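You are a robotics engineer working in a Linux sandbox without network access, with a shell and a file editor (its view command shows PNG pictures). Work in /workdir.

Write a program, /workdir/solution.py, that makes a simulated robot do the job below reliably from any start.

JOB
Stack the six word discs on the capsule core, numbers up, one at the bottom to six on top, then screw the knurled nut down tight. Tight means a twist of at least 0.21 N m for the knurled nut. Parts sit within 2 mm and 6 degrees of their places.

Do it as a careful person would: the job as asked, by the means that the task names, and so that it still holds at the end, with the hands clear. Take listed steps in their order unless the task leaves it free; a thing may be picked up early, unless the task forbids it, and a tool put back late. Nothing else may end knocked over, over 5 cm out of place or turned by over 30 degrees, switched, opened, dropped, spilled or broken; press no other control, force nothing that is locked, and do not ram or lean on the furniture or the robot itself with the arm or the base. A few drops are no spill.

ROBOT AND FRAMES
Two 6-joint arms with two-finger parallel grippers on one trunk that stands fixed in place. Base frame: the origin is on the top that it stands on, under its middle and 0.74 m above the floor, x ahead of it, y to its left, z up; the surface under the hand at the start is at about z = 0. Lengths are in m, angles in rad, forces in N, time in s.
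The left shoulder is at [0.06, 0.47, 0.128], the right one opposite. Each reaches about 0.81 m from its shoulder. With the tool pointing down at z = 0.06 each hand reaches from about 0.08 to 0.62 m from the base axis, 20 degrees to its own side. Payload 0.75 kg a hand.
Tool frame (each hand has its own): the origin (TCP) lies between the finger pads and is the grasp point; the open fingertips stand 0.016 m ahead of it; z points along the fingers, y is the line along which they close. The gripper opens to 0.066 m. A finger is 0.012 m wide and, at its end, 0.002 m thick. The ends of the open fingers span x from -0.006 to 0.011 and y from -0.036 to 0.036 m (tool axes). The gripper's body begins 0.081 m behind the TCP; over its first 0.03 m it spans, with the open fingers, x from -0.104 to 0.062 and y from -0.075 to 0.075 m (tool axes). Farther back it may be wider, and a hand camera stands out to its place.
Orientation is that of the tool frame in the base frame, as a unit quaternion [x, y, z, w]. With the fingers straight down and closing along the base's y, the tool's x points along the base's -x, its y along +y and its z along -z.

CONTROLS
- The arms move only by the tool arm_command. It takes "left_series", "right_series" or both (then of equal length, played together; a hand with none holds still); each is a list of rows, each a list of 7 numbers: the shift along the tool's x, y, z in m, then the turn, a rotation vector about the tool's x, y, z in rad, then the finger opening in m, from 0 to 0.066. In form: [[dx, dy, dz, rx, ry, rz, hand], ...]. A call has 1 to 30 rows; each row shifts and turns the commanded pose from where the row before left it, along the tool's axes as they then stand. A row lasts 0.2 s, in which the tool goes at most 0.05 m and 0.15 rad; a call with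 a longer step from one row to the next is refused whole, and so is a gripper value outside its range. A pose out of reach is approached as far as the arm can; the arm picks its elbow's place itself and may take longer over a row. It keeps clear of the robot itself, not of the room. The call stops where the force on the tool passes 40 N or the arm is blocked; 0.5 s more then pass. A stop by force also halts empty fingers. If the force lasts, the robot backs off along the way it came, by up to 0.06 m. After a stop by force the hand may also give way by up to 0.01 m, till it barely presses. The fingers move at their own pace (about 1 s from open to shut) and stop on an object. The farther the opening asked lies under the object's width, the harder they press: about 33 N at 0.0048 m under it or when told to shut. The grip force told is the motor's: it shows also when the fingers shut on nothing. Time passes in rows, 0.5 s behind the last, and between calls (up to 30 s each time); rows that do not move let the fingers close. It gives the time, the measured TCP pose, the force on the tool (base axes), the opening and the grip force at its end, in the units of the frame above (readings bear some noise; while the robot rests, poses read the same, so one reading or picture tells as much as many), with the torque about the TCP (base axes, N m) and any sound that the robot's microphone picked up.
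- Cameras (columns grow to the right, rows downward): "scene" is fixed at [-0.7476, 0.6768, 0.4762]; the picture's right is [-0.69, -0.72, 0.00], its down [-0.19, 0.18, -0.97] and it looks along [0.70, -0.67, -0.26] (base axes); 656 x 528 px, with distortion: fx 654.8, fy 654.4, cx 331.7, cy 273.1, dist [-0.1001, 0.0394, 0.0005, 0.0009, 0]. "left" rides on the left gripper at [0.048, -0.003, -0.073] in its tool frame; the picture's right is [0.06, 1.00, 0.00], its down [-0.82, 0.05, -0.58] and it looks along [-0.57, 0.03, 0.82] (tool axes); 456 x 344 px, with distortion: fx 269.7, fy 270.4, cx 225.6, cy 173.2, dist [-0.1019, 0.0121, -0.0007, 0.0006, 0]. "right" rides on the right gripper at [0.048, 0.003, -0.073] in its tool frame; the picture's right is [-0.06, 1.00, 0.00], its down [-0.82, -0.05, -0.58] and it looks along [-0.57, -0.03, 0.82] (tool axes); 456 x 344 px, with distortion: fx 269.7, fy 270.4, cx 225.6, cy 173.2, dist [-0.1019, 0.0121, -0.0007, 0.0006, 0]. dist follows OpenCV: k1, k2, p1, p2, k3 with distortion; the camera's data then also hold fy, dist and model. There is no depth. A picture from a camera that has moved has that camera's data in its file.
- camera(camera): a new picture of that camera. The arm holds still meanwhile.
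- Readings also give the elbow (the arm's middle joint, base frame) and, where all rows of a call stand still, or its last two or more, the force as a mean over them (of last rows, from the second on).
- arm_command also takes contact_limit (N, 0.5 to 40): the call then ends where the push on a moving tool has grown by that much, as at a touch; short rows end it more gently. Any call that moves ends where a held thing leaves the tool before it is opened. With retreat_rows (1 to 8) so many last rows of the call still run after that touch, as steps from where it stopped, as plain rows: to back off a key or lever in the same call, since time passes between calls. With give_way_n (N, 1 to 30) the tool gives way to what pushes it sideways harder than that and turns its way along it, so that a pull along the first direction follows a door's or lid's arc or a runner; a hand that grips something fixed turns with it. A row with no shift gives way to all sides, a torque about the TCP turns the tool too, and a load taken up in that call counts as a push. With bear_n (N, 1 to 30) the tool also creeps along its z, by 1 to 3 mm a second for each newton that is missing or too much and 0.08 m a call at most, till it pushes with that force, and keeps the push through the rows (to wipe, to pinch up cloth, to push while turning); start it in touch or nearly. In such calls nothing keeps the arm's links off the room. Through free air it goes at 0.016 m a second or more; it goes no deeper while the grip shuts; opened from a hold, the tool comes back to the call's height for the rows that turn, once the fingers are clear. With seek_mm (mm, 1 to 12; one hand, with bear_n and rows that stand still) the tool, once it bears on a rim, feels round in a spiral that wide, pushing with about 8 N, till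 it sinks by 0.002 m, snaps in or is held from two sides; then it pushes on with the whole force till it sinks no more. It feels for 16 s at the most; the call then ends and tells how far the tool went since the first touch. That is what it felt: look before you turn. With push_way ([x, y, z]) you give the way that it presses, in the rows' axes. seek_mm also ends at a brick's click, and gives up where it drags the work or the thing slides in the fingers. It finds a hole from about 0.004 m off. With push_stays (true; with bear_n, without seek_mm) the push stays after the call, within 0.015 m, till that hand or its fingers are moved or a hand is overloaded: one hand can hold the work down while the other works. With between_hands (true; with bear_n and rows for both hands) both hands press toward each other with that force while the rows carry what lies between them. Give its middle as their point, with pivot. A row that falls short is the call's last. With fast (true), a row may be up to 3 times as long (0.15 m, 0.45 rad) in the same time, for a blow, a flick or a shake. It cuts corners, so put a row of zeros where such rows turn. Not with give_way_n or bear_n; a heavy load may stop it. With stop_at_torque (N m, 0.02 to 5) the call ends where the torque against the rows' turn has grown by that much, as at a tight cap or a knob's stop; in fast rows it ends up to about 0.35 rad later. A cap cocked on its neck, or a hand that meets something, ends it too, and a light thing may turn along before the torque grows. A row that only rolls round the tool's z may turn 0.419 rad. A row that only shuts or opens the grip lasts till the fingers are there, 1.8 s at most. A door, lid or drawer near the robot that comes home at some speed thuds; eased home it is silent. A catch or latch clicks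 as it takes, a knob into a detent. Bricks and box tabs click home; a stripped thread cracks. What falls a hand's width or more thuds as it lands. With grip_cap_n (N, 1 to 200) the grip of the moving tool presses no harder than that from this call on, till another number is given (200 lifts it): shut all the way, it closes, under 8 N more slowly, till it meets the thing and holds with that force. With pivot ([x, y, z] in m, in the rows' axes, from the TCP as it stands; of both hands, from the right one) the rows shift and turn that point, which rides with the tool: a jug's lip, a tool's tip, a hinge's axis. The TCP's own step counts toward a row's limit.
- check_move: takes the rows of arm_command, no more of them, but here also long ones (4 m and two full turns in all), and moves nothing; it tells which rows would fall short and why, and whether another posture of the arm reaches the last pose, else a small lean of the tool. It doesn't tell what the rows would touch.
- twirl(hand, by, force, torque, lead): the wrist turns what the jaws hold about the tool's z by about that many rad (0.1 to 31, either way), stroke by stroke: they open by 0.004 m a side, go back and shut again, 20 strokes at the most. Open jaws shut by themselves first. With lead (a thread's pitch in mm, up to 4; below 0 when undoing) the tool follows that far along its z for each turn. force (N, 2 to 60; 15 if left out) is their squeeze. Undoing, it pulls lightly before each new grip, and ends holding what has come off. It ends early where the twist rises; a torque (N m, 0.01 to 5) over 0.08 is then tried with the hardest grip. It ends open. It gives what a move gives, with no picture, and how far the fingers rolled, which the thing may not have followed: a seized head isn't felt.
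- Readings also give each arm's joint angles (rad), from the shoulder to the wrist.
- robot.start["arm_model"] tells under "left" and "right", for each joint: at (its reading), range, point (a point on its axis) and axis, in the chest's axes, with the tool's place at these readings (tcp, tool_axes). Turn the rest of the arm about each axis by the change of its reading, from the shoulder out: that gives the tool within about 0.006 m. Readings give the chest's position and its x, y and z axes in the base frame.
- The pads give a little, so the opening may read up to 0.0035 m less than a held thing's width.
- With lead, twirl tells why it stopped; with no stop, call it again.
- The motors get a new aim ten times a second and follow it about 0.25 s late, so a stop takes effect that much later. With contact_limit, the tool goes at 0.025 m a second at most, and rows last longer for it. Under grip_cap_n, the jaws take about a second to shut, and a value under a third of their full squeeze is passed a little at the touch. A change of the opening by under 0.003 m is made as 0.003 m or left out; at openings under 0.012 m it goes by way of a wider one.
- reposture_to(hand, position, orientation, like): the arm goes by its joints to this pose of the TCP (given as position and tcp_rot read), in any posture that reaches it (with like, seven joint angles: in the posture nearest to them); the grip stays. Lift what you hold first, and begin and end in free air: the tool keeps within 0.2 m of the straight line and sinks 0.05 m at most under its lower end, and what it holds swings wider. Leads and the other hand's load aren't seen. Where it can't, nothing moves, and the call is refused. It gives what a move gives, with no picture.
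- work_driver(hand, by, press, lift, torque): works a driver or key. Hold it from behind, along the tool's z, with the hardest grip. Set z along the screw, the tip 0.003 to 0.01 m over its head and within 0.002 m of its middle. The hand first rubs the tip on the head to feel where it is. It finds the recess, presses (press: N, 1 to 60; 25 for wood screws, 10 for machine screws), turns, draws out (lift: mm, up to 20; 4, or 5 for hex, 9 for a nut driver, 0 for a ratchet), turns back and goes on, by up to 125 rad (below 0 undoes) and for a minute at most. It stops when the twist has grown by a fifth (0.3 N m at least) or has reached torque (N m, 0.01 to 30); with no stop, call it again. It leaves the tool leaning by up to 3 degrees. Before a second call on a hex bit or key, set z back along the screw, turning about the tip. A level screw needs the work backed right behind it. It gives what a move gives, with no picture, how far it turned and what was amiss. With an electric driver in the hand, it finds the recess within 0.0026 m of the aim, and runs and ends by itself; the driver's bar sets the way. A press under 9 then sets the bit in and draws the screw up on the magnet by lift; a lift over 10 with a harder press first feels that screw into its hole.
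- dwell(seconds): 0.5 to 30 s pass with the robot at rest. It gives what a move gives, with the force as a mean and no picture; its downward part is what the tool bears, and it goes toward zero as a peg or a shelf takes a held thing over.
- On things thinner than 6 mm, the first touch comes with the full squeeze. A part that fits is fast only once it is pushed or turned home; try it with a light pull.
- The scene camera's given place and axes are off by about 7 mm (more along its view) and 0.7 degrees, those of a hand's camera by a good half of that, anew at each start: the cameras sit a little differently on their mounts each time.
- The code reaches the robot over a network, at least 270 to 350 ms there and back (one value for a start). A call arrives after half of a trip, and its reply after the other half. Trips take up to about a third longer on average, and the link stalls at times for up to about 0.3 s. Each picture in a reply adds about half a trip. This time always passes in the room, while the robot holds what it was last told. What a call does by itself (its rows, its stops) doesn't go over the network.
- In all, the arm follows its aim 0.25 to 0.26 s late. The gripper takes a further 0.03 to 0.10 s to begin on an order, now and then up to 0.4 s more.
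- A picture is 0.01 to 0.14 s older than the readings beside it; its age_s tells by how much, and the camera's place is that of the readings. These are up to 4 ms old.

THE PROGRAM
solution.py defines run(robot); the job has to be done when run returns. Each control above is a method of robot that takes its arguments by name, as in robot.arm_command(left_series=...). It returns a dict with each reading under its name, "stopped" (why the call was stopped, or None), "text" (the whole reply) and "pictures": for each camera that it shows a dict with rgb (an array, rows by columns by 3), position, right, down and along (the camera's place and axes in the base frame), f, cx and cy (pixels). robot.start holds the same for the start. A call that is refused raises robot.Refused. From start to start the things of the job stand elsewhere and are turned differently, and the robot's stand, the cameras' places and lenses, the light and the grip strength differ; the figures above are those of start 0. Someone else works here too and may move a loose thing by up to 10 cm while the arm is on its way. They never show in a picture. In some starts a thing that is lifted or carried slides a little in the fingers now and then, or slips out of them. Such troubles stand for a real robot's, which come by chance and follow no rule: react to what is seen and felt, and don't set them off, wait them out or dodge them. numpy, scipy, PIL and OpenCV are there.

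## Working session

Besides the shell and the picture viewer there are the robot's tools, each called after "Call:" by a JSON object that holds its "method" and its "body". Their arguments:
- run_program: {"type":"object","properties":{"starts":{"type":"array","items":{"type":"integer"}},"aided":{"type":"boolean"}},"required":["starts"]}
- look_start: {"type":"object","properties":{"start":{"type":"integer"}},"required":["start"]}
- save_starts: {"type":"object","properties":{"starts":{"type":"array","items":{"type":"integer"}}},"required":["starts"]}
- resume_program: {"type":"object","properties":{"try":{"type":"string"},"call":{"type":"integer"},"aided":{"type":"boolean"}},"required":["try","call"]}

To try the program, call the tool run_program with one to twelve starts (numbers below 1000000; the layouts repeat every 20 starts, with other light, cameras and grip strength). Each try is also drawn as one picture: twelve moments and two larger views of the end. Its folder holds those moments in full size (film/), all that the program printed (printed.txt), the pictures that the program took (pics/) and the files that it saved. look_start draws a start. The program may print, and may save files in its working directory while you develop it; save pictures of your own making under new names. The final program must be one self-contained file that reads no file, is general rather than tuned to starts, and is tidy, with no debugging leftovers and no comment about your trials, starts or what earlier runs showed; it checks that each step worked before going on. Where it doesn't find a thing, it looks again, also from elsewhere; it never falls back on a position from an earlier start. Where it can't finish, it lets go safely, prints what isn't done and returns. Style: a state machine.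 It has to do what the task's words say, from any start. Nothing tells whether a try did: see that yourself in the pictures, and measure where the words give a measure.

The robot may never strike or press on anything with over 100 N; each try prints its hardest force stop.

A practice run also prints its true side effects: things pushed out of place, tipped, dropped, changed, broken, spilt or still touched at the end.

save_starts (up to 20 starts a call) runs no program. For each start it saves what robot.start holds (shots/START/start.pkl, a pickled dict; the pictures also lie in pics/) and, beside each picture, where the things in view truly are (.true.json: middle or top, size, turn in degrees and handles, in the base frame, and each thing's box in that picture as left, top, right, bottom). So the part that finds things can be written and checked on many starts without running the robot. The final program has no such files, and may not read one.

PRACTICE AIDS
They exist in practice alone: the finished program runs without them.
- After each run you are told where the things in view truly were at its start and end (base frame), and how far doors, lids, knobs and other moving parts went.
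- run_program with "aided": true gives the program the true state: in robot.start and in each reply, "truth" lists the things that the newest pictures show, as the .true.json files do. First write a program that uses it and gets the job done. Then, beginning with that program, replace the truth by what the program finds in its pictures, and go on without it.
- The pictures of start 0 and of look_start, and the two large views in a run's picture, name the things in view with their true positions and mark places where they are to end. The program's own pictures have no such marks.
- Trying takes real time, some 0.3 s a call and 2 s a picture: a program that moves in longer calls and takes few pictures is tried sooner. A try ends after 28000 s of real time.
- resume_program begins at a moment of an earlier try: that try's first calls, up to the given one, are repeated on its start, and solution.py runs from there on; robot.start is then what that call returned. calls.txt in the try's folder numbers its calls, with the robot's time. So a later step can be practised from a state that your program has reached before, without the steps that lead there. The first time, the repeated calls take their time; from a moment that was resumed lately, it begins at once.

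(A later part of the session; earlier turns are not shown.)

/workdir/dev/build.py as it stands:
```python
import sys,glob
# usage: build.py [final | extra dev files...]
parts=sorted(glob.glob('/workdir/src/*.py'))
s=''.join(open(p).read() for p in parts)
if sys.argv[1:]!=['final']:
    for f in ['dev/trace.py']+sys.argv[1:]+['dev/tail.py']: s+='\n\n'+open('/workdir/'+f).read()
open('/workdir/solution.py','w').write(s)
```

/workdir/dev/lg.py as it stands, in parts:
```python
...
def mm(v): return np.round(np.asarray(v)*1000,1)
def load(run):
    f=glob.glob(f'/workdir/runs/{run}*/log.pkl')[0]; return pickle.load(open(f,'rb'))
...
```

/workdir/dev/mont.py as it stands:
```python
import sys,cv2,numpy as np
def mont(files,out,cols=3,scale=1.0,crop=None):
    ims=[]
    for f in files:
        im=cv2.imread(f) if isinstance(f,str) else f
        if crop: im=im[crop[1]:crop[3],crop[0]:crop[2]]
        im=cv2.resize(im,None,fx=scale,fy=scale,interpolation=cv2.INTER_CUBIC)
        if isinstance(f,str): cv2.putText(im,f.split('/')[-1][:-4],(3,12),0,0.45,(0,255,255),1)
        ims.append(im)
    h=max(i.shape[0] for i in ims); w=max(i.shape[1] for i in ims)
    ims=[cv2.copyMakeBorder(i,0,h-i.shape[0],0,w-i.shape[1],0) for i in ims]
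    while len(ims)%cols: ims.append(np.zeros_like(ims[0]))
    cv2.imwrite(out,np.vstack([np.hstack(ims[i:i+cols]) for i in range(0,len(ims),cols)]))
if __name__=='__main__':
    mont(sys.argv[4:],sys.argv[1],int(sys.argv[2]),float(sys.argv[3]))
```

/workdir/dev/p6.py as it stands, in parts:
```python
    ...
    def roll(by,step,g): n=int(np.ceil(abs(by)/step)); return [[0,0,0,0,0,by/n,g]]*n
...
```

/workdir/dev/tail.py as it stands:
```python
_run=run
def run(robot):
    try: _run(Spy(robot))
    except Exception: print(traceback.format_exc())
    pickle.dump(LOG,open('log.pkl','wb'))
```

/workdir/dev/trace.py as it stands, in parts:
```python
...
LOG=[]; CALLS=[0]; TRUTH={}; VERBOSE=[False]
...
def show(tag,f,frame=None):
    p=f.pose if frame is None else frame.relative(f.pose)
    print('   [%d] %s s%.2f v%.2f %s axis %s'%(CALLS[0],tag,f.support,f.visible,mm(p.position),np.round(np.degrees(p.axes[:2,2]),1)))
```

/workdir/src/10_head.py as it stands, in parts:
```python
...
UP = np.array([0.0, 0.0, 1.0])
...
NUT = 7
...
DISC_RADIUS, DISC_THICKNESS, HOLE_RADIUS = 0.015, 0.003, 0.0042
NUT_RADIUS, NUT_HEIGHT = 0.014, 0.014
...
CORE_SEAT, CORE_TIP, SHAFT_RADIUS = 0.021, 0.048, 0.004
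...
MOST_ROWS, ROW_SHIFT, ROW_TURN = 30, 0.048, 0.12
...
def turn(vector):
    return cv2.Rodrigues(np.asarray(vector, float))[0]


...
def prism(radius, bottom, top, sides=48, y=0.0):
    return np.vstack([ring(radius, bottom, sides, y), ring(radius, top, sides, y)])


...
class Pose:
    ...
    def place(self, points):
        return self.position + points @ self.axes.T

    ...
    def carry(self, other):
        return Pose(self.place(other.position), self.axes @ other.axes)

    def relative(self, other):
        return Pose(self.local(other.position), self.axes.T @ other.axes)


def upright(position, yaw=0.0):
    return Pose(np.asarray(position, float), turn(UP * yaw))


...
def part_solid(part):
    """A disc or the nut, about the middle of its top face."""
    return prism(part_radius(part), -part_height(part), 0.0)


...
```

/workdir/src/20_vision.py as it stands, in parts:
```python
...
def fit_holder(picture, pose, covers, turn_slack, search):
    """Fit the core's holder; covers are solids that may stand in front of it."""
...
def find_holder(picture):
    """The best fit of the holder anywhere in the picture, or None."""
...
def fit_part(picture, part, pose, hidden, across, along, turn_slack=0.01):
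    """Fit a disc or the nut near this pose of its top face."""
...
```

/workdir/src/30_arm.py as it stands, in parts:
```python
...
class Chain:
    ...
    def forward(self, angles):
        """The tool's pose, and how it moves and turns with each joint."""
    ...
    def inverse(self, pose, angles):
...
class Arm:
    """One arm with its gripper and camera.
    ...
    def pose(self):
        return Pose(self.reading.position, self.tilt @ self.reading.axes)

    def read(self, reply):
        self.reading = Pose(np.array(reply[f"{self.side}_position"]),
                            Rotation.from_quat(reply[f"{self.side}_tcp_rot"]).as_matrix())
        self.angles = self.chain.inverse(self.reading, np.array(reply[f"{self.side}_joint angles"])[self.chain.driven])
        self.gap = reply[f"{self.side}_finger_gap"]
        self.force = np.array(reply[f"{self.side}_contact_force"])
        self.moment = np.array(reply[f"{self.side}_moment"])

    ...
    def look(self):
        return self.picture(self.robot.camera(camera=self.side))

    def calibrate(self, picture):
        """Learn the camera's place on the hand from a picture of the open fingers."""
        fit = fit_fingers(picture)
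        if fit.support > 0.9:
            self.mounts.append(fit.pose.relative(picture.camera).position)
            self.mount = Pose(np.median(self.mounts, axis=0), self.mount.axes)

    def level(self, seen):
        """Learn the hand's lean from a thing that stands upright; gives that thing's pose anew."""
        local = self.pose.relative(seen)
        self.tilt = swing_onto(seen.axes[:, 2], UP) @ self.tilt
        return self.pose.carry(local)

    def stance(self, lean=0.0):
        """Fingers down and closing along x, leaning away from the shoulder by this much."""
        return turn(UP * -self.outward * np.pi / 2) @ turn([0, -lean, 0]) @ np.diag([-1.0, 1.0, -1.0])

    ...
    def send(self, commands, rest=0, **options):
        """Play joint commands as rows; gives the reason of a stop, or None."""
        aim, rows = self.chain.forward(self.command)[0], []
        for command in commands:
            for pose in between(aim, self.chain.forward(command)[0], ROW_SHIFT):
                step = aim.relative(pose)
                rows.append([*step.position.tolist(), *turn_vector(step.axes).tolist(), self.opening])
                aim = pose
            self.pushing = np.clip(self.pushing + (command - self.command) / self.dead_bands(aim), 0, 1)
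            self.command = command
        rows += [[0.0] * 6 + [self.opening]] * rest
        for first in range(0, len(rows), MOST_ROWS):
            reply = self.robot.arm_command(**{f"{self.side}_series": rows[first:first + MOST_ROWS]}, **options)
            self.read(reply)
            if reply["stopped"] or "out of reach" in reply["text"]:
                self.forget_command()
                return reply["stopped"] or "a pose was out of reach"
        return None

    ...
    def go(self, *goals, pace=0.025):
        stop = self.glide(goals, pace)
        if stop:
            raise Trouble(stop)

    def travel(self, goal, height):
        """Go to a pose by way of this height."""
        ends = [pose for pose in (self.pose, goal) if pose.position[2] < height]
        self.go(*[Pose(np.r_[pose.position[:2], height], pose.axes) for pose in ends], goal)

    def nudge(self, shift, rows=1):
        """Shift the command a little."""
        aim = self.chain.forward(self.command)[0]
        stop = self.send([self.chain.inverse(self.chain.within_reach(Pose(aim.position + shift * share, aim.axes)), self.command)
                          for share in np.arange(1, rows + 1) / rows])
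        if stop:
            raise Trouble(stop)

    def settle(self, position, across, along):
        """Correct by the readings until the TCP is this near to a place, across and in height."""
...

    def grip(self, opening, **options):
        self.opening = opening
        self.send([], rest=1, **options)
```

```bash
cd /workdir && cat dev/p4.py dev/p5.py dev/p6.py dev/lg.py
```

```text
def run(robot):
    VERBOSE[0]=True
    T=robot.start['truth']
    discs=[np.array(t['centre'])+[0,0,.001] for t in T if t['name']=='word disc']
    core=[np.array(t['centre'])*[1,1,0] for t in T if t['name']=='capsule core'][0]
    arms=[Arm(robot,s) for s in('left','right')]
    for a in arms:
        a.go(Pose(np.array([0.24,0.38*a.outward,0.22]),a.stance())); a.calibrate(a.look()); print(mm(a.mounts))
    a=arms[0]; R=a.stance()
    a.go(Pose(core+[0,.05,.13],R)); p=a.look(); f=find_holder(p); show('holder',f); holder=a.level(f.pose)
    for k in range(1,7):
        print('disc',k)
        hold=np.array([0.002,0,0.0095]); P=upright(discs[k-1]); a.opening=0.048
        a.travel(Pose(P.position+UP*.045-R@hold,R),0.1)
        p=a.look(); f=fit_part(p,k,P,p.fingers,0.015,0.02); f=fit_part(p,k,f.pose,p.fingers,0.002,0.004,0.05); show('over',f); P=f.pose
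        a.go(Pose(P.position-R@hold,R),pace=.01); a.settle(P.position-R@hold,.0012,.0015)
        p=a.look(); f=fit_part(p,k,P,p.fingers,0.006,0.006,0.05); show('at',f); show('tool',f,a.pose); P=f.pose
        a.settle(P.position-R@hold,.0012,.0015)
        a.grip(0.0); print('gap',a.gap, LOG[-1][2]['left_grasp_force'])
        p=a.look(); f=fit_part(p,k,P,p.fingers,0.003,0.003,0.05); show('shut',f,a.pose); held=a.pose.relative(f.pose)
        def goal(back,height): return Pose(holder.position+[0,back,CORE_TIP+height+DISC_THICKNESS]-R@held.position,R)
        a.travel(goal(0.03,0.025),0.095)
        for st in range(2):
            p=a.look(); f=fit_part(p,k,a.pose.carry(held),p.fingers,0.003,0.003,0.1); show('held',f,a.pose); held=a.pose.relative(f.pose)
            covers=[f.pose.place(part_solid(k)),holder.place(prism(DISC_RADIUS,CORE_SEAT,CORE_SEAT+.003*(k-1)))]
            h=fit_holder(p,holder,covers,(0.03,0.03,0.05) if st==0 else 0.005,0.01 if st==0 else 0.003); show('holder',h)
            holder=a.level(h.pose) if st==0 else h.pose
            if st==0: a.go(goal(0,.02),goal(0,.011),pace=.008)
        tip=holder.place(UP*CORE_TIP); off=a.pose.carry(held).place(-UP*DISC_THICKNESS)-a.pose.position
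        for s in range(16):
            e=a.pose.position+off-tip; print('     e',mm(e),a.force)
            if e[2]<-.005: break
            a.nudge(-e*[1,1,0]*(e[2]>-.001)-UP*.0025)
        z=holder.position[2]+CORE_SEAT+.003*(k-1)+.006-off[2]
        a.nudge(UP*min(0,z-a.pose.position[2]),3); print('     e',mm(a.pose.position+off-tip),a.force)
        a.look(); a.grip(0.048)
        a.travel(goal(0.03,0.025),0.09); a.look()
    a.go(Pose(np.array([0.24,0.38*a.outward,0.22]),a.stance()))
def run(robot):
    VERBOSE[0]=True
    arms=[Arm(robot,s) for s in('left','right')]; T=robot.start['truth']; a=arms[1]; R=a.stance()
    nut=[np.array(t['centre'])+[0,0,.007] for t in T if t['name']=='knurled nut'][0]
    core=[np.array(t['centre'])*[1,1,0] for t in T if t['name']=='capsule core'][0]
    a.calibrate(a.look()); print(mm(a.mounts))
    a.go(Pose(core+[0,-.03,.11],R)); p=a.look(); f=find_holder(p); show('holder',f); holder=a.level(f.pose)
    k=NUT; hold=np.array([0.0,0,0.006]); P=upright(nut); a.opening=0.048
    for attempt in range(4):
        a.travel(Pose(P.position+UP*.045-R@hold,R),0.1)
        p=a.look(); f=fit_part(p,k,P,p.fingers,0.015,0.02); show('over',f); P=f.pose
        a.go(Pose(P.position+UP*.012-R@hold,R),pace=.01)
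        p=a.look(); f=fit_part(p,k,P,p.fingers,0.006,0.006); show('near',f); P=f.pose
        a.go(Pose(P.position-R@hold,R),pace=.006); a.settle(P.position-R@hold,.0008,.0015)
        p=a.look(); f=fit_part(p,k,P,p.fingers,0.004,0.004); show('at',f); show('tool',f,a.pose); P=f.pose
        a.settle(P.position-R@hold,.0008,.0015)
        a.grip(0.0); print('gap',a.gap, LOG[-1][2]['right_grasp_force'])
        p=a.look(); f=fit_part(p,k,P,p.fingers,0.003,0.003,0.02); show('shut',f,a.pose); held=a.pose.relative(f.pose)
        def goal(height): return Pose(holder.position+[0,0,CORE_TIP+height+NUT_HEIGHT]-R@held.position,R)
        try: a.travel(goal(0.03),0.095); break
        except Trouble: a.opening=0.048
    for st in range(2):
        p=a.look(); f=fit_part(p,k,a.pose.carry(held),p.fingers,0.003,0.003,0.02); show('held',f,a.pose); held=a.pose.relative(f.pose)
        covers=[f.pose.place(part_solid(k)),holder.place(prism(DISC_RADIUS,CORE_SEAT,CORE_SEAT+.018))]
        h=fit_holder(p,holder,covers,(0.03,0.03,0.05) if st==0 else 0.005,0.01 if st==0 else 0.003); show('holder',h)
        holder=a.level(h.pose) if st==0 else h.pose
        if st==0: a.go(goal(.02),goal(.011),pace=.008)
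    tip=holder.place(UP*CORE_TIP); off=a.pose.carry(held).place(-UP*NUT_HEIGHT)-a.pose.position
    for s in range(10):
        e=a.pose.position+off-tip; print('     e',mm(e),a.force,CALLS[0])
        if e[2]<-.005: break
        a.nudge(-e*[1,1,0]*(e[2]>-.001)-UP*.0025)
    a.look()
    print('before twirl',CALLS[0],'tip',tip,'off',off)
    for k in range(4):
        r=robot.twirl(hand='right',by=12.0,force=15,torque=0.35,lead=1.25); print(r['text']); a.read(r); print('     e',mm(a.pose.position+off-tip)); a.look()
def run(robot):
    a=Arm(robot,'right')
    def call(rows,tag,**k):
        r=robot.arm_command(right_series=rows,**k); a.read(r)
        print(tag,mm(a.pose.position),'q7 %.3f'%a.angles[5],'F',a.force,'M',np.round(a.moment*100),'gap %.1f'%(a.gap*1000),r['right_grasp_force'],r['stopped'],'t',r['time']); return r
    def roll(by,step,g): n=int(np.ceil(abs(by)/step)); return [[0,0,0,0,0,by/n,g]]*n
    still=lambda g,n=1:[[0,0,0,0,0,0,g]]*n
    call(still(0),'start')
    r=call(still(0,5),'bear',bear_n=4); print(r['text'].split('chest axes')[1])
    r=call(still(0,2),'seek',bear_n=6,seek_mm=3); print(r['text'].split('chest axes')[1])
    call(still(0),'rest'); a.look()
    call(roll(-2.7-a.angles[5],.3,0),'back',bear_n=3)
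    for k in range(15):
        r=call(roll(0.4-a.angles[5],.3,0),'turn',stop_at_torque=0.15,**({'bear_n':3} if k<2 else {}))
        if k%3==0: a.look()
        if r['stopped']: break
        call(still(.038),'  open'); call(roll(-2.7-a.angles[5],.41,.038),'  back'); call(still(0),'  shut')
    a.look()
    for k in range(12):
        call(roll(0.012,.3,0)+still(0,2),'tight')
        if abs(a.moment[2])>0.4: break
    call(still(.05),'  open'); a.look()
import sys,pickle,glob,time; sys.path.insert(0,'/workdir/dev')
exec(''.join(open(f).read() for f in sorted(glob.glob('/workdir/src/*.py'))))
from mont import mont
np.set_printoptions(precision=1,suppress=True,linewidth=220)
def mm(v): return np.round(np.asarray(v)*1000,1)
def load(run):
    f=glob.glob(f'/workdir/runs/{run}*/log.pkl')[0]; return pickle.load(open(f,'rb'))
def looks(run):
    for x in load(run):
        if x[0]=='look':
            p=Picture(x[2],Pose(*x[3][0]),Pose(*x[3][1]),x[4]); p.side=x[1]; p.truth=x[5]; p.call=x[6]; p.extra=x[7] if len(x)>7 else None; yield p
def bgr(p,label=None):
    im=np.ascontiguousarray(p.image[:,:,::-1]).astype(np.uint8); cv2.putText(im,label or f'{p.call} {p.side}',(3,12),0,0.45,(0,255,255),1); return im
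def dots(im,p,pts,col=(0,0,255),s=1):
    for u,v in p.project(pts): cv2.circle(im,(int(round((u+.5)*s-.5)),int(round((v+.5)*s-.5))),0 if s<2 else 1,col,-1)
if __name__=='__main__':
    want=[int(a) for a in sys.argv[2:]]
    ims=[bgr(p) for p in looks(sys.argv[1]) if p.call in want]
    mont(ims,'/workdir/dev/m.png',min(4,len(ims)),1)
```

```bash
cd /workdir && ls runs/014_start21 runs/014_start21/film && cat runs/014_start21/printed.txt | head -120 && tail -70 runs/014_start21/calls.txt | cut -c1-220
```

```text
runs/014_start21:
calls.txt
film
film.png
log.pkl
pics
printed.txt
solution.py

runs/014_start21/film:
00_229s.png
01_243s.png
02_243s.png
03_256s.png
04_270s.png
05_270s.png
06_291s.png
07_291s.png
08_307s.png
09_325s.png
10_325s.png
11_336s.png
start [286.8 -52.3  69.3] q7 -0.473 F [-4.4 -7.5  1.6] M [-9.  2.  1.] gap 26.9 27.6 None t 271.7
bear [287.2 -51.6  69.2] q7 -0.476 F [-5.3 -8.7  6.5] M [-18.   9.  -4.] gap 26.9 27.2 None t 273.6
: [[1.0, 0.0, 0.0001], [0.0, 1.0, 0.0], [-0.0001, 0.0, 1.0]]
seek [285.7 -51.7  67. ] q7 -0.387 F [ 6.1 -1.3 11.4] M [-23.   1.   6.] gap 26.5 27.1 None t 290.7
: [[1.0, 0.0, 0.0001], [0.0, 1.0, 0.0], [-0.0001, 0.0, 1.0]]
rest [285.6 -51.7  67. ] q7 -0.386 F [ 7.  -1.3 10.1] M [-19.   3.  -5.] gap 26.5 27.2 None t 291.8
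   [7] arm_command: stopped in row 8 (right hand): the held thing left the tool; the commanded pose is now the measured one {'time': 294.8, 'stopped in row 8 (right hand)': 'the held thing left the tool; the commanded pose is now the measured one'}
back [301.1 -54.6  68.8] q7 -2.164 F [-1.6 -2.8 -0.8] M [14. -7. -1.] gap 0.0 19.1 stopped in row 8 (right hand): the held thing left the tool; the commanded pose is now the measured one t 294.8
turn [308.1 -57.3  64.6] q7 0.393 F [ 1.4 -2.7  8. ] M [-12.  24.   5.] gap 0.0 19.1 None t 297.4
  open [323.8 -68.3  64.6] q7 0.387 F [ 2.2 -5.8  2.6] M [16.  0. 10.] gap 37.1 0.0 None t 300.1
  back [301.8 -52.2  60.8] q7 -2.667 F [-0.7 -3.  -0.3] M [ 11.  -1. -11.] gap 38.2 1.0 None t 302.6
  shut [302.6 -45.9  63.9] q7 -2.671 F [4.9 9.6 4. ] M [-4. -1. -7.] gap 0.0 20.2 None t 304.3
turn [310.1 -57.8  58.2] q7 0.372 F [ 1.1 -6.5  4.1] M [22. -8.  9.] gap 0.0 20.1 None t 307.4
  open [326.2 -69.1  58.2] q7 0.360 F [ 2.2 -5.5  2.3] M [20.  0. 12.] gap 37.1 0.1 None t 309.3
  back [301.9 -52.   56.6] q7 -2.653 F [0.5 1.1 3.5] M [-15.  13.  -5.] gap 38.4 1.1 None t 311.8
  shut [296.7 -47.   57.1] q7 -2.664 F [0.1 3.6 0.9] M [-7.  2. -2.] gap 21.3 27.0 None t 313.3
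   [17] arm_command: stopped in row 4 (right hand): the held thing left the tool; the commanded pose is now the measured one {'time': 315.4, 'stopped in row 4 (right hand)': 'the held thing left the tool; the commanded pose is now the measured one'}
turn [308.4 -54.7  56.6] q7 -1.690 F [ 0.5 -1.3 -1. ] M [ 12. -11.   2.] gap 0.0 20.5 stopped in row 4 (right hand): the held thing left the tool; the commanded pose is now the measured one t 315.4
tight [308.6 -54.8  56.7] q7 -1.682 F [-1.5 -3.3 -1. ] M [16. -7.  3.] gap 0.0 20.5 None t 317.4
tight [308.7 -54.8  56.7] q7 -1.672 F [-1.  -3.4 -1.1] M [ 18. -12.   3.] gap 0.0 20.8 None t 318.9
tight [308.7 -54.9  56.8] q7 -1.658 F [-0.6 -3.7  0.1] M [18. -9.  5.] gap 0.0 20.6 None t 320.4
tight [308.8 -54.9  56.9] q7 -1.650 F [-1.3 -3.3 -1. ] M [ 18. -10.   7.] gap 0.0 20.5 None t 322.0
tight [308.8 -55.   56.9] q7 -1.637 F [-1.2 -2.9 -0.6] M [22. -9.  4.] gap 0.0 20.7 None t 323.4
tight [309.  -54.8  56.7] q7 -1.622 F [-1.7 -3.8 -0.7] M [ 20. -12.   2.] gap 0.0 20.2 None t 324.9
tight [309.  -54.9  56.8] q7 -1.609 F [-1.7 -4.   0.1] M [ 19. -13.   2.] gap 0.0 20.4 None t 326.5
tight [309.1 -55.   56.8] q7 -1.602 F [-1.4 -3.7 -1.1] M [20. -8.  0.] gap 0.0 20.7 None t 328.0
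tight [309.1 -55.1  56.9] q7 -1.586 F [-2.7 -5.1 -1.9] M [ 19. -12.   3.] gap 0.0 20.5 None t 329.5
tight [309.6 -54.9  56.9] q7 -1.574 F [0.5 0.1 0.5] M [12. -9.  2.] gap 0.0 20.8 None t 331.0
tight [309.6 -55.   56.9] q7 -1.566 F [ 0.6 -0.3  0. ] M [11. -1. -2.] gap 0.0 20.4 None t 332.5
tight [309.8 -55.2  56.8] q7 -1.551 F [ 1.5  2.3 -0.3] M [ 9. -4.  5.] gap 0.0 20.4 None t 334.0
  open [310.  -55.8  56.5] q7 -1.550 F [2.5 4.9 1. ] M [-4. -1.  0.] gap 50.2 0.0 None t 335.6
156 219.5 s arm_command
157 220.6 s arm_command
158 221.7 s arm_command
159 223.2 s arm_command
160 223.6 s camera
161 225.9 s arm_command
162 228.2 s arm_command
163 228.5 s camera
164 233.6 s arm_command
165 234.0 s camera
166 234.7 s camera
167 235.3 s camera
168 239.7 s arm_command
169 240.0 s camera
170 242.6 s arm_command
171 243.1 s camera
172 245.4 s arm_command
173 245.8 s camera
174 248.0 s arm_command
175 249.1 s arm_command
176 250.2 s arm_command
177 251.3 s arm_command
178 252.4 s arm_command
179 252.8 s camera
180 254.2 s arm_command
181 255.3 s arm_command
182 256.5 s arm_command
183 257.6 s arm_command
184 259.1 s arm_command
185 259.5 s camera
186 262.5 s arm_command
187 262.9 s camera
188 265.0 s arm_command
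189 265.4 s camera
190 266.8 s arm_command
191 267.9 s arm_command
192 268.9 s arm_command
193 270.0 s arm_command
194 270.4 s camera
195 271.7 s arm_command
196 273.6 s arm_command
197 290.7 s arm_command
198 291.8 s arm_command
199 292.1 s camera
200 294.8 s arm_command
201 297.4 s arm_command
202 297.9 s camera
203 300.1 s arm_command
204 302.6 s arm_command
205 304.3 s arm_command
206 307.4 s arm_command
207 309.3 s arm_command
208 311.8 s arm_command
209 313.3 s arm_command
210 315.4 s arm_command
211 315.8 s camera
212 317.4 s arm_command
213 318.9 s arm_command
214 320.4 s arm_command
215 322.0 s arm_command
216 323.4 s arm_command
217 324.9 s arm_command
218 326.5 s arm_command
219 328.0 s arm_command
220 329.5 s arm_command
221 331.0 s arm_command
222 332.5 s arm_command
223 334.0 s arm_command
224 335.6 s arm_command
225 336.0 s camera
```

```bash
cd /workdir && cat runs/013_start21/printed.txt | cut -c1-400 | tail -120
```

```text
   [21] shut s0.90 v0.70 [-0.4 -0.1  4.3] axis [0.8 0.4]
   [22] r -> [289.  -51.6  97.7] err [-2.9  1.2 -0.4] [-0.4  0.5  0.2] F [-4.1 -7.1 -2.3] gap 26.9
   [23] held s0.94 v0.72 [-1.7 -0.1  7.5] axis [0.8 0.4]
   [23] holder s0.92 v0.59 [287.7 -51.    2. ] axis [ 0.2 -0.6]
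   [24] r -> [287.9 -53.6  82.4] err [ 3.2 -1.8 -2.1] [ 0.  -0.2 -0.9] F [0.  1.8 2. ] gap 26.9
   [25] held s0.93 v0.75 [-1.  -0.1  5.1] axis [0.8 0.4]
   [25] holder s0.93 v0.58 [288.  -51.1   1.6] axis [ 0. -0.]
     e [ 3.3 -3.1 11.6] [0.  1.8 2. ] 25
     e [ 0.4 -1.9  9.6] [ 0.1 -0.4  2.1] 26
     e [-0.1 -2.1  5.4] [-2.4 -4.4  1.2] 27
     e [-1.7 -0.9  2.5] [-1.9 -5.5 -0.4] 28
     e [-1.2 -0.1  0.5] [-4.7 -9.2  0.7] 29
     e [-0.8  1.   0.5] [ -5.8 -10.4   5.7] 30
     e [-0.3  1.6  0.6] [-4.2 -6.3  9.4] 31
     e [-0.2  2.4 -0. ] [-0.9 -0.9 13.6] 32
     e [-0.2  2.4 -0.3] [-2.  -0.1 15.9] 33
     e [-0.3  1.3 -1.3] [-1.9  0.7 15.4] 34
before twirl 36 tip [ 0.3 -0.1  0. ] off [ 0.  0. -0.]
   [37] twirl: None {'time': 355.9, 'fingers rolled': 7.261, 'strokes': 5}
time: 355.9
left_position: [0.2345, 0.3771, 0.216]
left_tcp_rot: [0.709, 0.705, -0.004, -0.005]
left_contact_force: [-0.2, 0.0, 0.5]
left_mean force: [0.28, 0.09, -0.06]
left_moment: [-0.03, -0.02, 0.0]
left_finger_gap: 0.0483
left_grasp_force: 0.1
left_joint angles: [0.485, -0.529, 0.0, 2.103, 0.003, 1.58, -1.093]
left_elbow: [-0.0281, 0.5171, 0.4171]
right_position: [0.2881, -0.0546, 0.0475]
right_tcp_rot: [0.703, 0.711, -0.02, 0.0]
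right_contact_force: [-0.2, -0.1, -1.2]
right_mean force: [-0.3, -0.01, -0.56]
right_moment: [-0.05, 0.07, 0.0]
right_finger_gap: 0.066
right_grasp_force: 0.0
right_joint angles: [1.063, 0.527, 0.0, 1.419, 0.014, 1.232, 2.616]
right_elbow: [0.158, -0.2928, 0.3568]
chest position: [0.0001, -0.0002, 0.1281]
chest axes: [[1.0, 0.0, 0.0], [0.0, 1.0, 0.0], [0.0, 0.0, 1.0]]
fingers rolled: 7.261
strokes: 5
     e [  0.3  -2.3 -21.2]
   [39] twirl: None {'time': 439.5, 'fingers rolled': 6.301, 'strokes': 6}
time: 439.5
left_position: [0.2345, 0.3771, 0.216]
left_tcp_rot: [0.71, 0.705, -0.004, -0.005]
left_contact_force: [-1.0, 0.0, 0.1]
left_mean force: [0.18, 0.04, 0.06]
left_moment: [0.04, -0.01, 0.04]
left_finger_gap: 0.0483
left_grasp_force: 0.0
left_joint angles: [0.485, -0.529, 0.0, 2.103, 0.003, 1.58, -1.093]
left_elbow: [-0.0281, 0.5171, 0.4171]
right_position: [0.2904, -0.0518, 0.0272]
right_tcp_rot: [0.844, 0.536, -0.022, 0.0]
right_contact_force: [-0.9, -1.5, 0.0]
right_mean force: [-0.89, -0.94, 0.38]
right_moment: [0.13, -0.16, 0.03]
right_finger_gap: 0.066
right_grasp_force: 0.0
right_joint angles: [1.058, 0.565, 0.0, 1.426, 0.024, 1.187, 3.058]
right_elbow: [0.164, -0.286, 0.349]
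chest position: [0.0001, -0.0002, 0.1281]
chest axes: [[1.0, 0.0, 0.0], [0.0, 1.0, 0.0], [0.0, 0.0, 1.0]]
fingers rolled: 6.301
strokes: 6
     e [  2.6   0.5 -41.5]
   [41] twirl: the twist at the wrist rose to the torque asked for {'time': 487.8, 'fingers rolled': 0.0, 'strokes': 2}
time: 487.8
left_position: [0.2345, 0.3771, 0.216]
left_tcp_rot: [0.71, 0.705, -0.004, -0.005]
left_contact_force: [0.3, -0.4, 0.3]
left_mean force: [0.05, -0.13, -0.05]
left_moment: [0.02, -0.01, 0.01]
left_finger_gap: 0.0483
left_grasp_force: 0.1
left_joint angles: [0.485, -0.529, 0.0, 2.103, 0.003, 1.58, -1.093]
left_elbow: [-0.0281, 0.5171, 0.4171]
right_position: [0.2859, -0.0514, 0.0192]
right_tcp_rot: [0.537, 0.843, -0.031, -0.012]
right_contact_force: [0.1, 1.2, 0.6]
right_mean force: [-0.33, 0.28, 2.65]
right_moment: [-0.17, 0.13, -0.04]
right_finger_gap: 0.066
right_grasp_force: 0.1
right_joint angles: [1.065, 0.586, 0.0, 1.421, 0.03, 1.196, 2.187]
right_elbow: [0.164, -0.282, 0.3449]
chest position: [0.0001, -0.0002, 0.1281]
chest axes: [[1.0, 0.0, 0.0], [0.0, 1.0, 0.0], [0.0, 0.0, 1.0]]
fingers rolled: 0.0
strokes: 2
stopped: the twist at the wrist rose to the torque asked for
     e [ -1.9   0.9 -49.5]
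   [43] twirl: the twist at the wrist rose to the torque asked for {'time': 500.9, 'fingers rolled': 0.0, 'strokes': 2}
time: 500.9
left_position: [0.2345, 0.3771, 0.216]
left_tcp_rot: [0.71, 0.705, -0.004, -0.005]
left_contact_force: [0.3, -0.6, -0.3]
left_mean force: [0.06, -0.11, -0.24]
left_moment: [0.01, 0.0, 0.01]
left_finger_gap: 0.0483
left_grasp_force: 0.0
left_joint angles: [0.485, -0.529, 0.0, 2.103, 0.003, 1.58, -1.093]
left_elbow: [-0.0281, 0.5171, 0.4171]
right_position: [0.2866, -0.0507, 0.0191]
right_tcp_rot: [0.568, 0.823, -0.028, -0.01]
right_contact_force: [-2.2, -2.7, -0.7]
right_mean force: [-2.14, -3.48, -0.72]
right_moment: [0.13, -0.09, -0.04]
right_finger_gap: 0.066
right_grasp_force: 0.1
right_joint angles: [1.065, 0.586, 0.0, 1.421, 0.028, 1.19, 2.26]
right_elbow: [0.165, -0.282, 0.345]
chest position: [0.0001, -0.0002, 0.1281]
chest axes: [[1.0, 0.0, 0.0], [0.0, 1.0, 0.0], [0.0, 0.0, 1.0]]
fingers rolled: 0.0
strokes: 2
stopped: the twist at the wrist rose to the torque asked for
     e [ -1.2   1.6 -49.6]
```

```bash
cd /workdir && cat > dev/q1.py <<'E'
import sys; sys.argv=sys.argv[:1]+sys.argv[1:]
exec(open('/workdir/dev/lg.py').read().split("if __name__")[0])
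np.set_printoptions(precision=3)
L=load(sys.argv[1]); side=sys.argv[2]
for x in L:
    if x[0] in('arm_command','twirl','dwell'):
        r=x[2]; k=dict(x[1]); rows=np.array(k.pop(side+'_series',[[0]*7]))
        R=Rotation.from_quat(r[side+'_tcp_rot']).as_matrix()
        print(x[3],len(rows),rows[:,:6].sum(0),'%.3f'%rows[-1,6],k,'\n      ',mm(r[side+'_position']),np.array(r[side+'_joint angles'])[[0,1,3,4,5,6]],'zaxis',np.degrees(R[:2,2]).round(1),r['stopped'])
print(L[3][2]['text'] if len(sys.argv)>3 else '')
E
python dev/q1.py 014 right 1 | head -120
```

```text
2 1 [0 0 0 0 0 0] 0.000 {} 
       [286.8 -52.3  69.3] [ 1.079  0.506  1.379 -0.012  1.293 -0.475] zaxis [-0.4 -2. ] None
3 5 [0 0 0 0 0 0] 0.000 {'bear_n': 4} 
       [287.2 -51.6  69.2] [ 1.079  0.506  1.379 -0.01   1.29  -0.475] zaxis [-0.3 -1.9] None
4 2 [0 0 0 0 0 0] 0.000 {'bear_n': 6, 'seek_mm': 3} 
       [285.7 -51.7  67. ] [ 1.086  0.492  1.408 -0.024  1.255 -0.389] zaxis [ 0.8 -1.4] None
5 1 [0 0 0 0 0 0] 0.000 {} 
       [285.6 -51.7  67. ] [ 1.086  0.492  1.408 -0.024  1.255 -0.387] zaxis [ 0.8 -1.4] None
7 8 [ 0.     0.     0.     0.     0.    -2.314] 0.000 {'bear_n': 3} 
       [301.1 -54.6  68.8] [ 1.059  0.494  1.403 -0.038  1.237 -2.164] zaxis [ 2.  -0.6] stopped in row 8 (right hand): the held thing left the tool; the commanded pose is now the measured one
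8 9 [0.    0.    0.    0.    0.    2.564] 0.000 {'stop_at_torque': 0.15, 'bear_n': 3} 
       [308.1 -57.3  64.6] [ 1.047  0.496  1.414 -0.044  1.215  0.393] zaxis [ 2.5 -0.3] None
10 1 [0. 0. 0. 0. 0. 0.] 0.038 {} 
       [323.8 -68.3  64.6] [ 1.011  0.496  1.415 -0.052  1.22   0.384] zaxis [ 2.8 -0.9] None
11 8 [ 0.     0.     0.     0.     0.    -3.087] 0.038 {} 
       [301.8 -52.2  60.8] [ 1.061  0.503  1.415 -0.038  1.204 -2.667] zaxis [ 2.3 -0. ] None
12 1 [0 0 0 0 0 0] 0.000 {} 
       [302.6 -45.9  63.9] [ 1.066  0.503  1.403 -0.038  1.192 -2.674] zaxis [3.  1.1] None
13 11 [0.    0.    0.    0.    0.    3.071] 0.000 {'stop_at_torque': 0.15, 'bear_n': 3} 
       [310.1 -57.8  58.2] [ 1.044  0.504  1.422 -0.047  1.199  0.372] zaxis [ 2.7 -0.4] None
14 1 [0. 0. 0. 0. 0. 0.] 0.038 {} 
       [326.2 -69.1  58.2] [ 1.005  0.504  1.421 -0.054  1.203  0.361] zaxis [ 2.9 -0.8] None
15 8 [ 0.    0.    0.    0.    0.   -3.06] 0.038 {} 
       [301.9 -52.   56.6] [ 1.061  0.508  1.421 -0.038  1.192 -2.655] zaxis [2.4 0. ] None
16 1 [0 0 0 0 0 0] 0.000 {} 
       [296.7 -47.   57.1] [ 1.075  0.51   1.417 -0.037  1.189 -2.662] zaxis [2.4 0.4] None
17 11 [0.    0.    0.    0.    0.    3.064] 0.000 {'stop_at_torque': 0.15} 
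       [308.4 -54.7  56.6] [ 1.049  0.51   1.419 -0.044  1.192 -1.689] zaxis [ 2.6 -0. ] stopped in row 4 (right hand): the held thing left the tool; the commanded pose is now the measured one
19 3 [0.    0.    0.    0.    0.    0.012] 0.000 {} 
       [308.6 -54.8  56.7] [ 1.047  0.51   1.419 -0.044  1.192 -1.682] zaxis [ 2.5 -0.2] None
20 3 [0.    0.    0.    0.    0.    0.012] 0.000 {} 
       [308.7 -54.8  56.7] [ 1.047  0.51   1.417 -0.044  1.192 -1.674] zaxis [ 2.6 -0.1] None
21 3 [0.    0.    0.    0.    0.    0.012] 0.000 {} 
       [308.7 -54.9  56.8] [ 1.047  0.51   1.417 -0.044  1.194 -1.66 ] zaxis [ 2.6 -0.1] None
22 3 [0.    0.    0.    0.    0.    0.012] 0.000 {} 
       [308.8 -54.9  56.9] [ 1.047  0.51   1.417 -0.044  1.194 -1.649] zaxis [ 2.6 -0.1] None
23 3 [0.    0.    0.    0.    0.    0.012] 0.000 {} 
       [308.8 -55.   56.9] [ 1.047  0.51   1.415 -0.044  1.196 -1.637] zaxis [ 2.4 -0.1] None
24 3 [0.    0.    0.    0.    0.    0.012] 0.000 {} 
       [309.  -54.8  56.7] [ 1.047  0.51   1.417 -0.044  1.194 -1.625] zaxis [ 2.7 -0. ] None
25 3 [0.    0.    0.    0.    0.    0.012] 0.000 {} 
       [309.  -54.9  56.8] [ 1.047  0.51   1.415 -0.044  1.196 -1.611] zaxis [ 2.7 -0.2] None
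26 3 [0.    0.    0.    0.    0.    0.012] 0.000 {} 
       [309.1 -55.   56.8] [ 1.047  0.51   1.415 -0.044  1.196 -1.602] zaxis [ 2.7 -0.2] None
27 3 [0.    0.    0.    0.    0.    0.012] 0.000 {} 
       [309.1 -55.1  56.9] [ 1.047  0.51   1.415 -0.044  1.197 -1.587] zaxis [ 2.6 -0.2] None
28 3 [0.    0.    0.    0.    0.    0.012] 0.000 {} 
       [309.6 -54.9  56.9] [ 1.047  0.51   1.415 -0.045  1.194 -1.574] zaxis [2.7 0. ] None
29 3 [0.    0.    0.    0.    0.    0.012] 0.000 {} 
       [309.6 -55.   56.9] [ 1.047  0.51   1.415 -0.045  1.194 -1.566] zaxis [ 2.7 -0. ] None
30 3 [0.    0.    0.    0.    0.    0.012] 0.000 {} 
       [309.8 -55.2  56.8] [ 1.045  0.51   1.415 -0.045  1.194 -1.552] zaxis [ 2.7 -0.1] None
31 1 [0. 0. 0. 0. 0. 0.] 0.050 {} 
       [310.  -55.8  56.5] [ 1.045  0.51   1.417 -0.045  1.194 -1.552] zaxis [ 2.7 -0.1] None
time: 273.6
left_position: [0.2347, 0.3768, 0.2158]
left_tcp_rot: [0.709, 0.705, -0.004, -0.006]
left_contact_force: [1.7, -0.4, 0.1]
left_mean force: [0.75, -0.49, 0.22]
left_moment: [-0.02, 0.03, 0.01]
left_finger_gap: 0.0483
left_grasp_force: 0.1
left_joint angles: [0.487, -0.525, 0.0, 2.103, 0.003, 1.58, -1.091]
left_elbow: [-0.028, 0.5159, 0.4169]
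right_position: [0.2872, -0.0516, 0.0692]
right_tcp_rot: [-0.702, 0.712, -0.01, -0.014]
right_contact_force: [-5.3, -8.7, 6.5]
right_mean force: [-3.91, -7.41, 6.95]
right_moment: [-0.18, 0.09, -0.04]
right_finger_gap: 0.0269
right_grasp_force: 27.2
right_joint angles: [1.079, 0.506, 0.0, 1.379, -0.01, 1.29, -0.475]
right_elbow: [0.153, -0.2962, 0.362]
right joints allow a turn about the tool's z of: [3.491, -2.443]
chest position: [0.0001, -0.0002, 0.1281]
chest axes: [[1.0, 0.0, 0.0001], [0.0, 1.0, 0.0], [-0.0001, 0.0, 1.0]]
```

View /workdir/runs/014_start21/film.png

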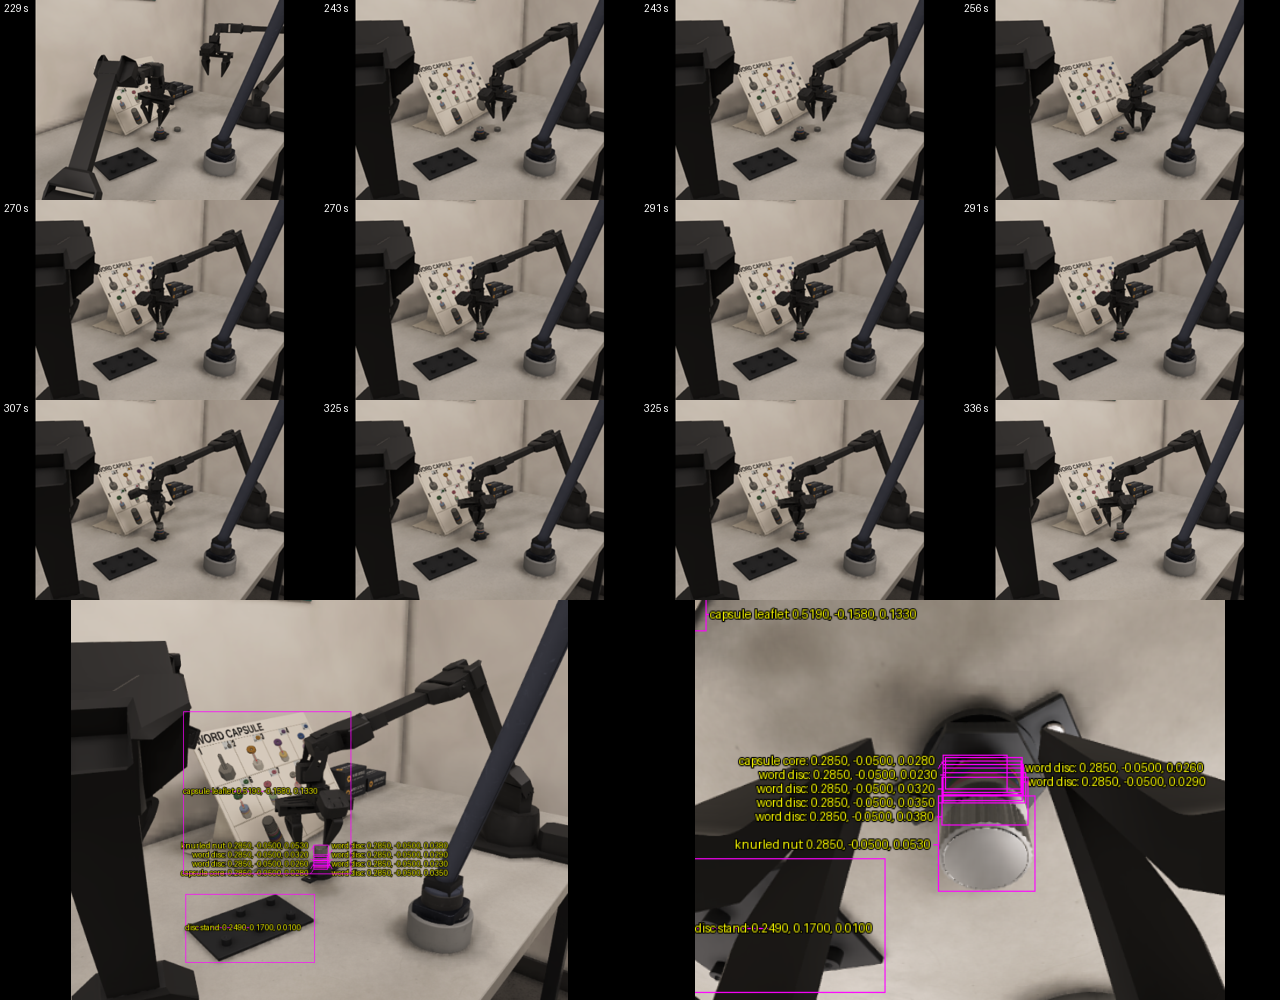

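```bash
cd /workdir && cat > dev/q2.py <<'E'
import sys
exec(open('/workdir/dev/lg.py').read().split("if __name__")[0])
L=load(sys.argv[1]); want=[int(a) for a in sys.argv[2:]]
for x in L:
    if x[0] in('arm_command','twirl','dwell') and x[3] in want:
        print('-----',x[3]); print('\n'.join(l for l in x[2]['text'].split('\n') if not l.startswith(('left_','chest')))); print([k for k in x[2] if not k.startswith(('left_','right_'))])
E
python dev/q2.py 014 4 7 8; python dev/lg.py 014 1 6 9 18
```

```text
----- 4
time: 290.7
right_position: [0.2857, -0.0517, 0.067]
right_tcp_rot: [-0.675, 0.738, -0.014, -0.003]
right_contact_force: [6.1, -1.3, 11.4]
right_mean force: [1.58, -1.23, 7.94]
right_moment: [-0.23, 0.01, 0.06]
right_finger_gap: 0.0265
right_grasp_force: 27.1
right_joint angles: [1.086, 0.492, 0.0, 1.408, -0.024, 1.255, -0.389]
right_elbow: [0.151, -0.298, 0.3639]
right joints allow a turn about the tool's z of: [3.316, -2.618]
the right tool went since the first touch: [-0.0016, -0.0003, -0.0022]
['stopped', 'text', 'time', "right joints allow a turn about the tool's z of", 'the right tool went since the first touch', 'chest position', 'chest axes', 'truth', 'pictures']
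----- 7
time: 294.8
right_position: [0.3011, -0.0546, 0.0688]
right_tcp_rot: [0.999, 0.047, 0.017, 0.006]
right_contact_force: [-1.6, -2.8, -0.8]
right_moment: [0.14, -0.07, -0.01]
right_finger_gap: 0.0
right_grasp_force: 19.1
right_joint angles: [1.059, 0.494, 0.0, 1.403, -0.038, 1.237, -2.164]
right_elbow: [0.1549, -0.3, 0.3641]
right joints allow a turn about the tool's z of: [5.236, -0.873]
stopped in row 8 (right hand): the held thing left the tool; the commanded pose is now the measured one
['stopped', 'text', 'time', "right joints allow a turn about the tool's z of", 'chest position', 'chest axes', 'stopped in row 8 (right hand)', 'truth', 'pictures']
----- 8
time: 297.4
right_position: [0.3081, -0.0573, 0.0646]
right_tcp_rot: [-0.328, 0.945, -0.01, 0.02]
right_contact_force: [1.4, -2.7, 8.0]
right_moment: [-0.12, 0.24, 0.05]
right_finger_gap: 0.0
right_grasp_force: 19.1
right_joint angles: [1.047, 0.496, 0.0, 1.414, -0.044, 1.215, 0.393]
right_elbow: [0.158, -0.301, 0.3641]
right joints allow a turn about the tool's z of: [2.618, -3.316]
['stopped', 'text', 'time', "right joints allow a turn about the tool's z of", 'chest position', 'chest axes', 'truth', 'pictures']
```

View /workdir/dev/m.png

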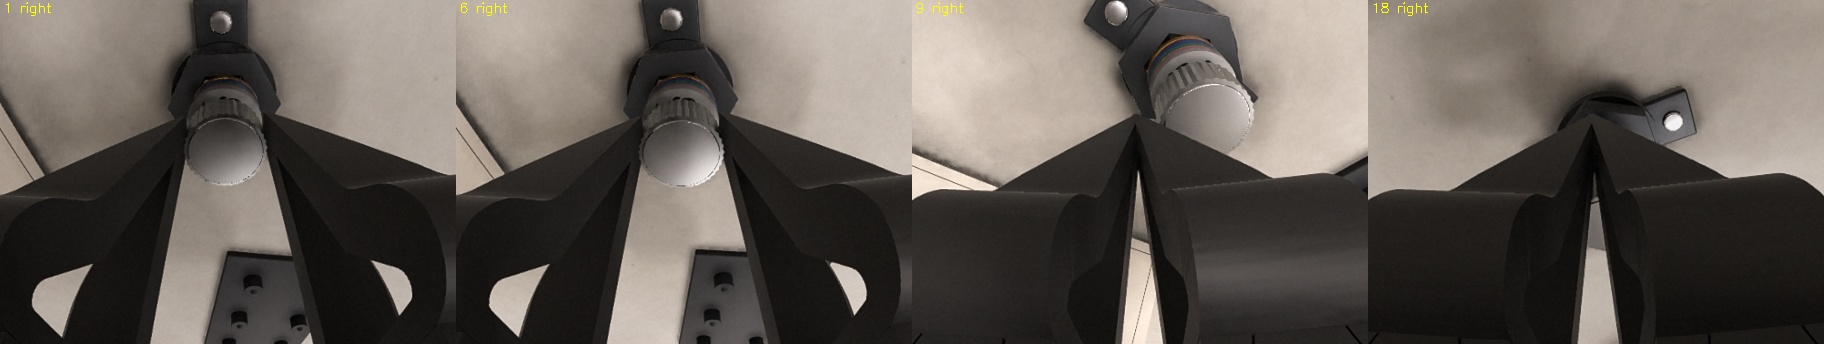

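```bash
cd /workdir && python - <<'E'
s=open('src/30_arm.py').read()
s=s.replace('''        for first in range(0, len(rows), MOST_ROWS):
            reply = self.robot.arm_command(**{f"{self.side}_series": rows[first:first + MOST_ROWS]}, **options)
''','''        return self.play(rows, **options)

    def play(self, rows, **options):
        for first in range(0, len(rows), MOST_ROWS):
            reply = self.robot.arm_command(**{f"{self.side}_series": rows[first:first + MOST_ROWS]}, **options)
''')
s=s.replace('''    def grip(self, opening''','''    def roll(self, angle, pivot, step, rest=0, **options):
        """Roll the hand about its z axis through this point of the tool frame."""
        count, spin = max(1, int(np.ceil(abs(angle) / step))), turn(UP * angle)
        aim = self.chain.forward(self.command)[0].carry(Pose(pivot - spin @ pivot, spin))
        self.command = self.chain.inverse(aim, self.command + np.eye(6)[5] * angle)
        rows = [[0.0] * 5 + [angle / count, self.opening]] * count + [[0.0] * 6 + [self.opening]] * rest
        return self.play(rows, pivot=pivot.tolist(), **options)

    def grip(self, opening''')
open('src/30_arm.py','w').write(s)
E
cat > dev/p7.py <<'E'
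def state(a,tag):
    r=[x for x in LOG if x[0]=='arm_command'][-1][2]
    print('[%d] %-8s'%(CALLS[0],tag),mm(a.pose.position),'q7 %.3f lead %.3f'%(a.angles[5],a.command[5]-a.angles[5]),'F',a.force,'M',np.round(a.moment*100),'gap %.1f'%(a.gap*1000),r['right_grasp_force'],r['stopped'],'t',r['time'])
def nuttruth():
    return [(t['centre'],t.get('turn_deg',t.get('turn'))) for t in TRUTH['now'] or [] if t['name']=='knurled nut']
def screw(robot,a,held,holder):
    pivot=held.position*[1,1,0]
    axis=a.pose.place(held.position)
    a.opening=0.0
    for k in range(18):
        stop=a.roll(0.35-a.command[5],pivot,0.3,stop_at_torque=0.15,grip_cap_n=12,**({'bear_n':3} if k<2 else {})); state(a,'turn')
        print('      axis',mm(a.pose.place(held.position)))
        if stop: break
        a.grip(0.042); state(a,'  open')
        a.roll(-2.75-a.command[5],pivot,0.4); state(a,'  back')
        pivot=np.array([0.003,0,0])
        p=a.look(); f=fit_part(p,NUT,upright(axis),p.fingers,0.005,0.006); show('nut',f); show('in tool',f,a.pose); print(nuttruth())
        axis=f.pose.position
        goal=np.r_[(axis-a.pose.axes@pivot)[:2],holder.position[2]+0.061]
        a.settle(goal,.0012,.0015); state(a,'  settle')
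        a.grip(0.0); state(a,'  shut'); held=Pose(pivot,np.eye(3))
    a.look(); print(nuttruth())
    a.grip(0.0,grip_cap_n=200); state(a,'hard')
    for k in range(25):
        a.roll(0.015,pivot,.3,rest=2); state(a,'tight')
        if a.moment[2]>0.42: break
    a.grip(0.05); state(a,'open'); a.look(); print(nuttruth())
def run(robot):
    VERBOSE[0]=True
    arms=[Arm(robot,s) for s in('left','right')]; T=robot.start['truth']; a=arms[1]; R=a.stance()
    print([t for t in T if t['name']=='knurled nut'])
    nut=[np.array(t['centre'])+[0,0,.007] for t in T if t['name']=='knurled nut'][0]
    core=[np.array(t['centre'])*[1,1,0] for t in T if t['name']=='capsule core'][0]
    a.calibrate(a.look()); print(mm(a.mounts))
    a.go(Pose(core+[0,-.03,.11],R)); p=a.look(); f=find_holder(p); show('holder',f); holder=a.level(f.pose)
    k=NUT; hold=np.array([0.003,0,0.005]); P=upright(nut); a.opening=0.048
    for attempt in range(4):
        a.travel(Pose(P.position+UP*.045-R@hold,R),0.1)
        p=a.look(); f=fit_part(p,k,P,p.fingers,0.015,0.02); show('over',f); P=f.pose
        a.go(Pose(P.position+UP*.012-R@hold,R),pace=.01)
        p=a.look(); f=fit_part(p,k,P,p.fingers,0.006,0.006); show('near',f); P=f.pose
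        a.go(Pose(P.position-R@hold,R),pace=.006); a.settle(P.position-R@hold,.0008,.0015)
        p=a.look(); f=fit_part(p,k,P,p.fingers,0.004,0.004); show('at',f); show('tool',f,a.pose); P=f.pose
        a.settle(P.position-R@hold,.0008,.0015)
        a.grip(0.0); print('gap',a.gap, LOG[-1][2]['right_grasp_force'])
        p=a.look(); f=fit_part(p,k,P,p.fingers,0.003,0.003,0.02); show('shut',f,a.pose); held=a.pose.relative(f.pose)
        def goal(height): return Pose(holder.position+[0,0,CORE_TIP+height+NUT_HEIGHT]-R@held.position,R)
        try: a.travel(goal(0.03),0.095); break
        except Trouble: a.opening=0.048
    for st in range(2):
        p=a.look(); f=fit_part(p,k,a.pose.carry(held),p.fingers,0.003,0.003,0.02); show('held',f,a.pose); held=a.pose.relative(f.pose)
        covers=[f.pose.place(part_solid(k)),holder.place(prism(DISC_RADIUS,CORE_SEAT,CORE_SEAT+.018))]
        h=fit_holder(p,holder,covers,(0.03,0.03,0.05) if st==0 else 0.005,0.01 if st==0 else 0.003); show('holder',h)
        holder=a.level(h.pose) if st==0 else h.pose
        if st==0: a.go(goal(.02),goal(.011),pace=.008)
    tip=holder.place(UP*CORE_TIP); off=a.pose.carry(held).place(-UP*NUT_HEIGHT)-a.pose.position
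    for s in range(12):
        e=a.pose.position+off-tip; print('     e',mm(e),a.force,CALLS[0])
        if a.force[2]>5 and e[2]<.003: break
        a.nudge(-e*[1,1,0]*(e[2]>-.001)-UP*.002)
    a.look(); print(nuttruth())
    a.send([],rest=2,bear_n=5,seek_mm=3); state(a,'seek'); print(LOG[-1][2].get('the right tool went since the first touch'),mm(a.pose.position+off-tip))
    a.look(); print(nuttruth())
    for s in range(3):
        a.nudge((a.force-UP*4)*[.0004,.0004,.0004]); state(a,'unload')
    screw(robot,a,held,holder)
E
python dev/build.py dev/p7.py && python -c "import solution"
```

```text
(no output)
```

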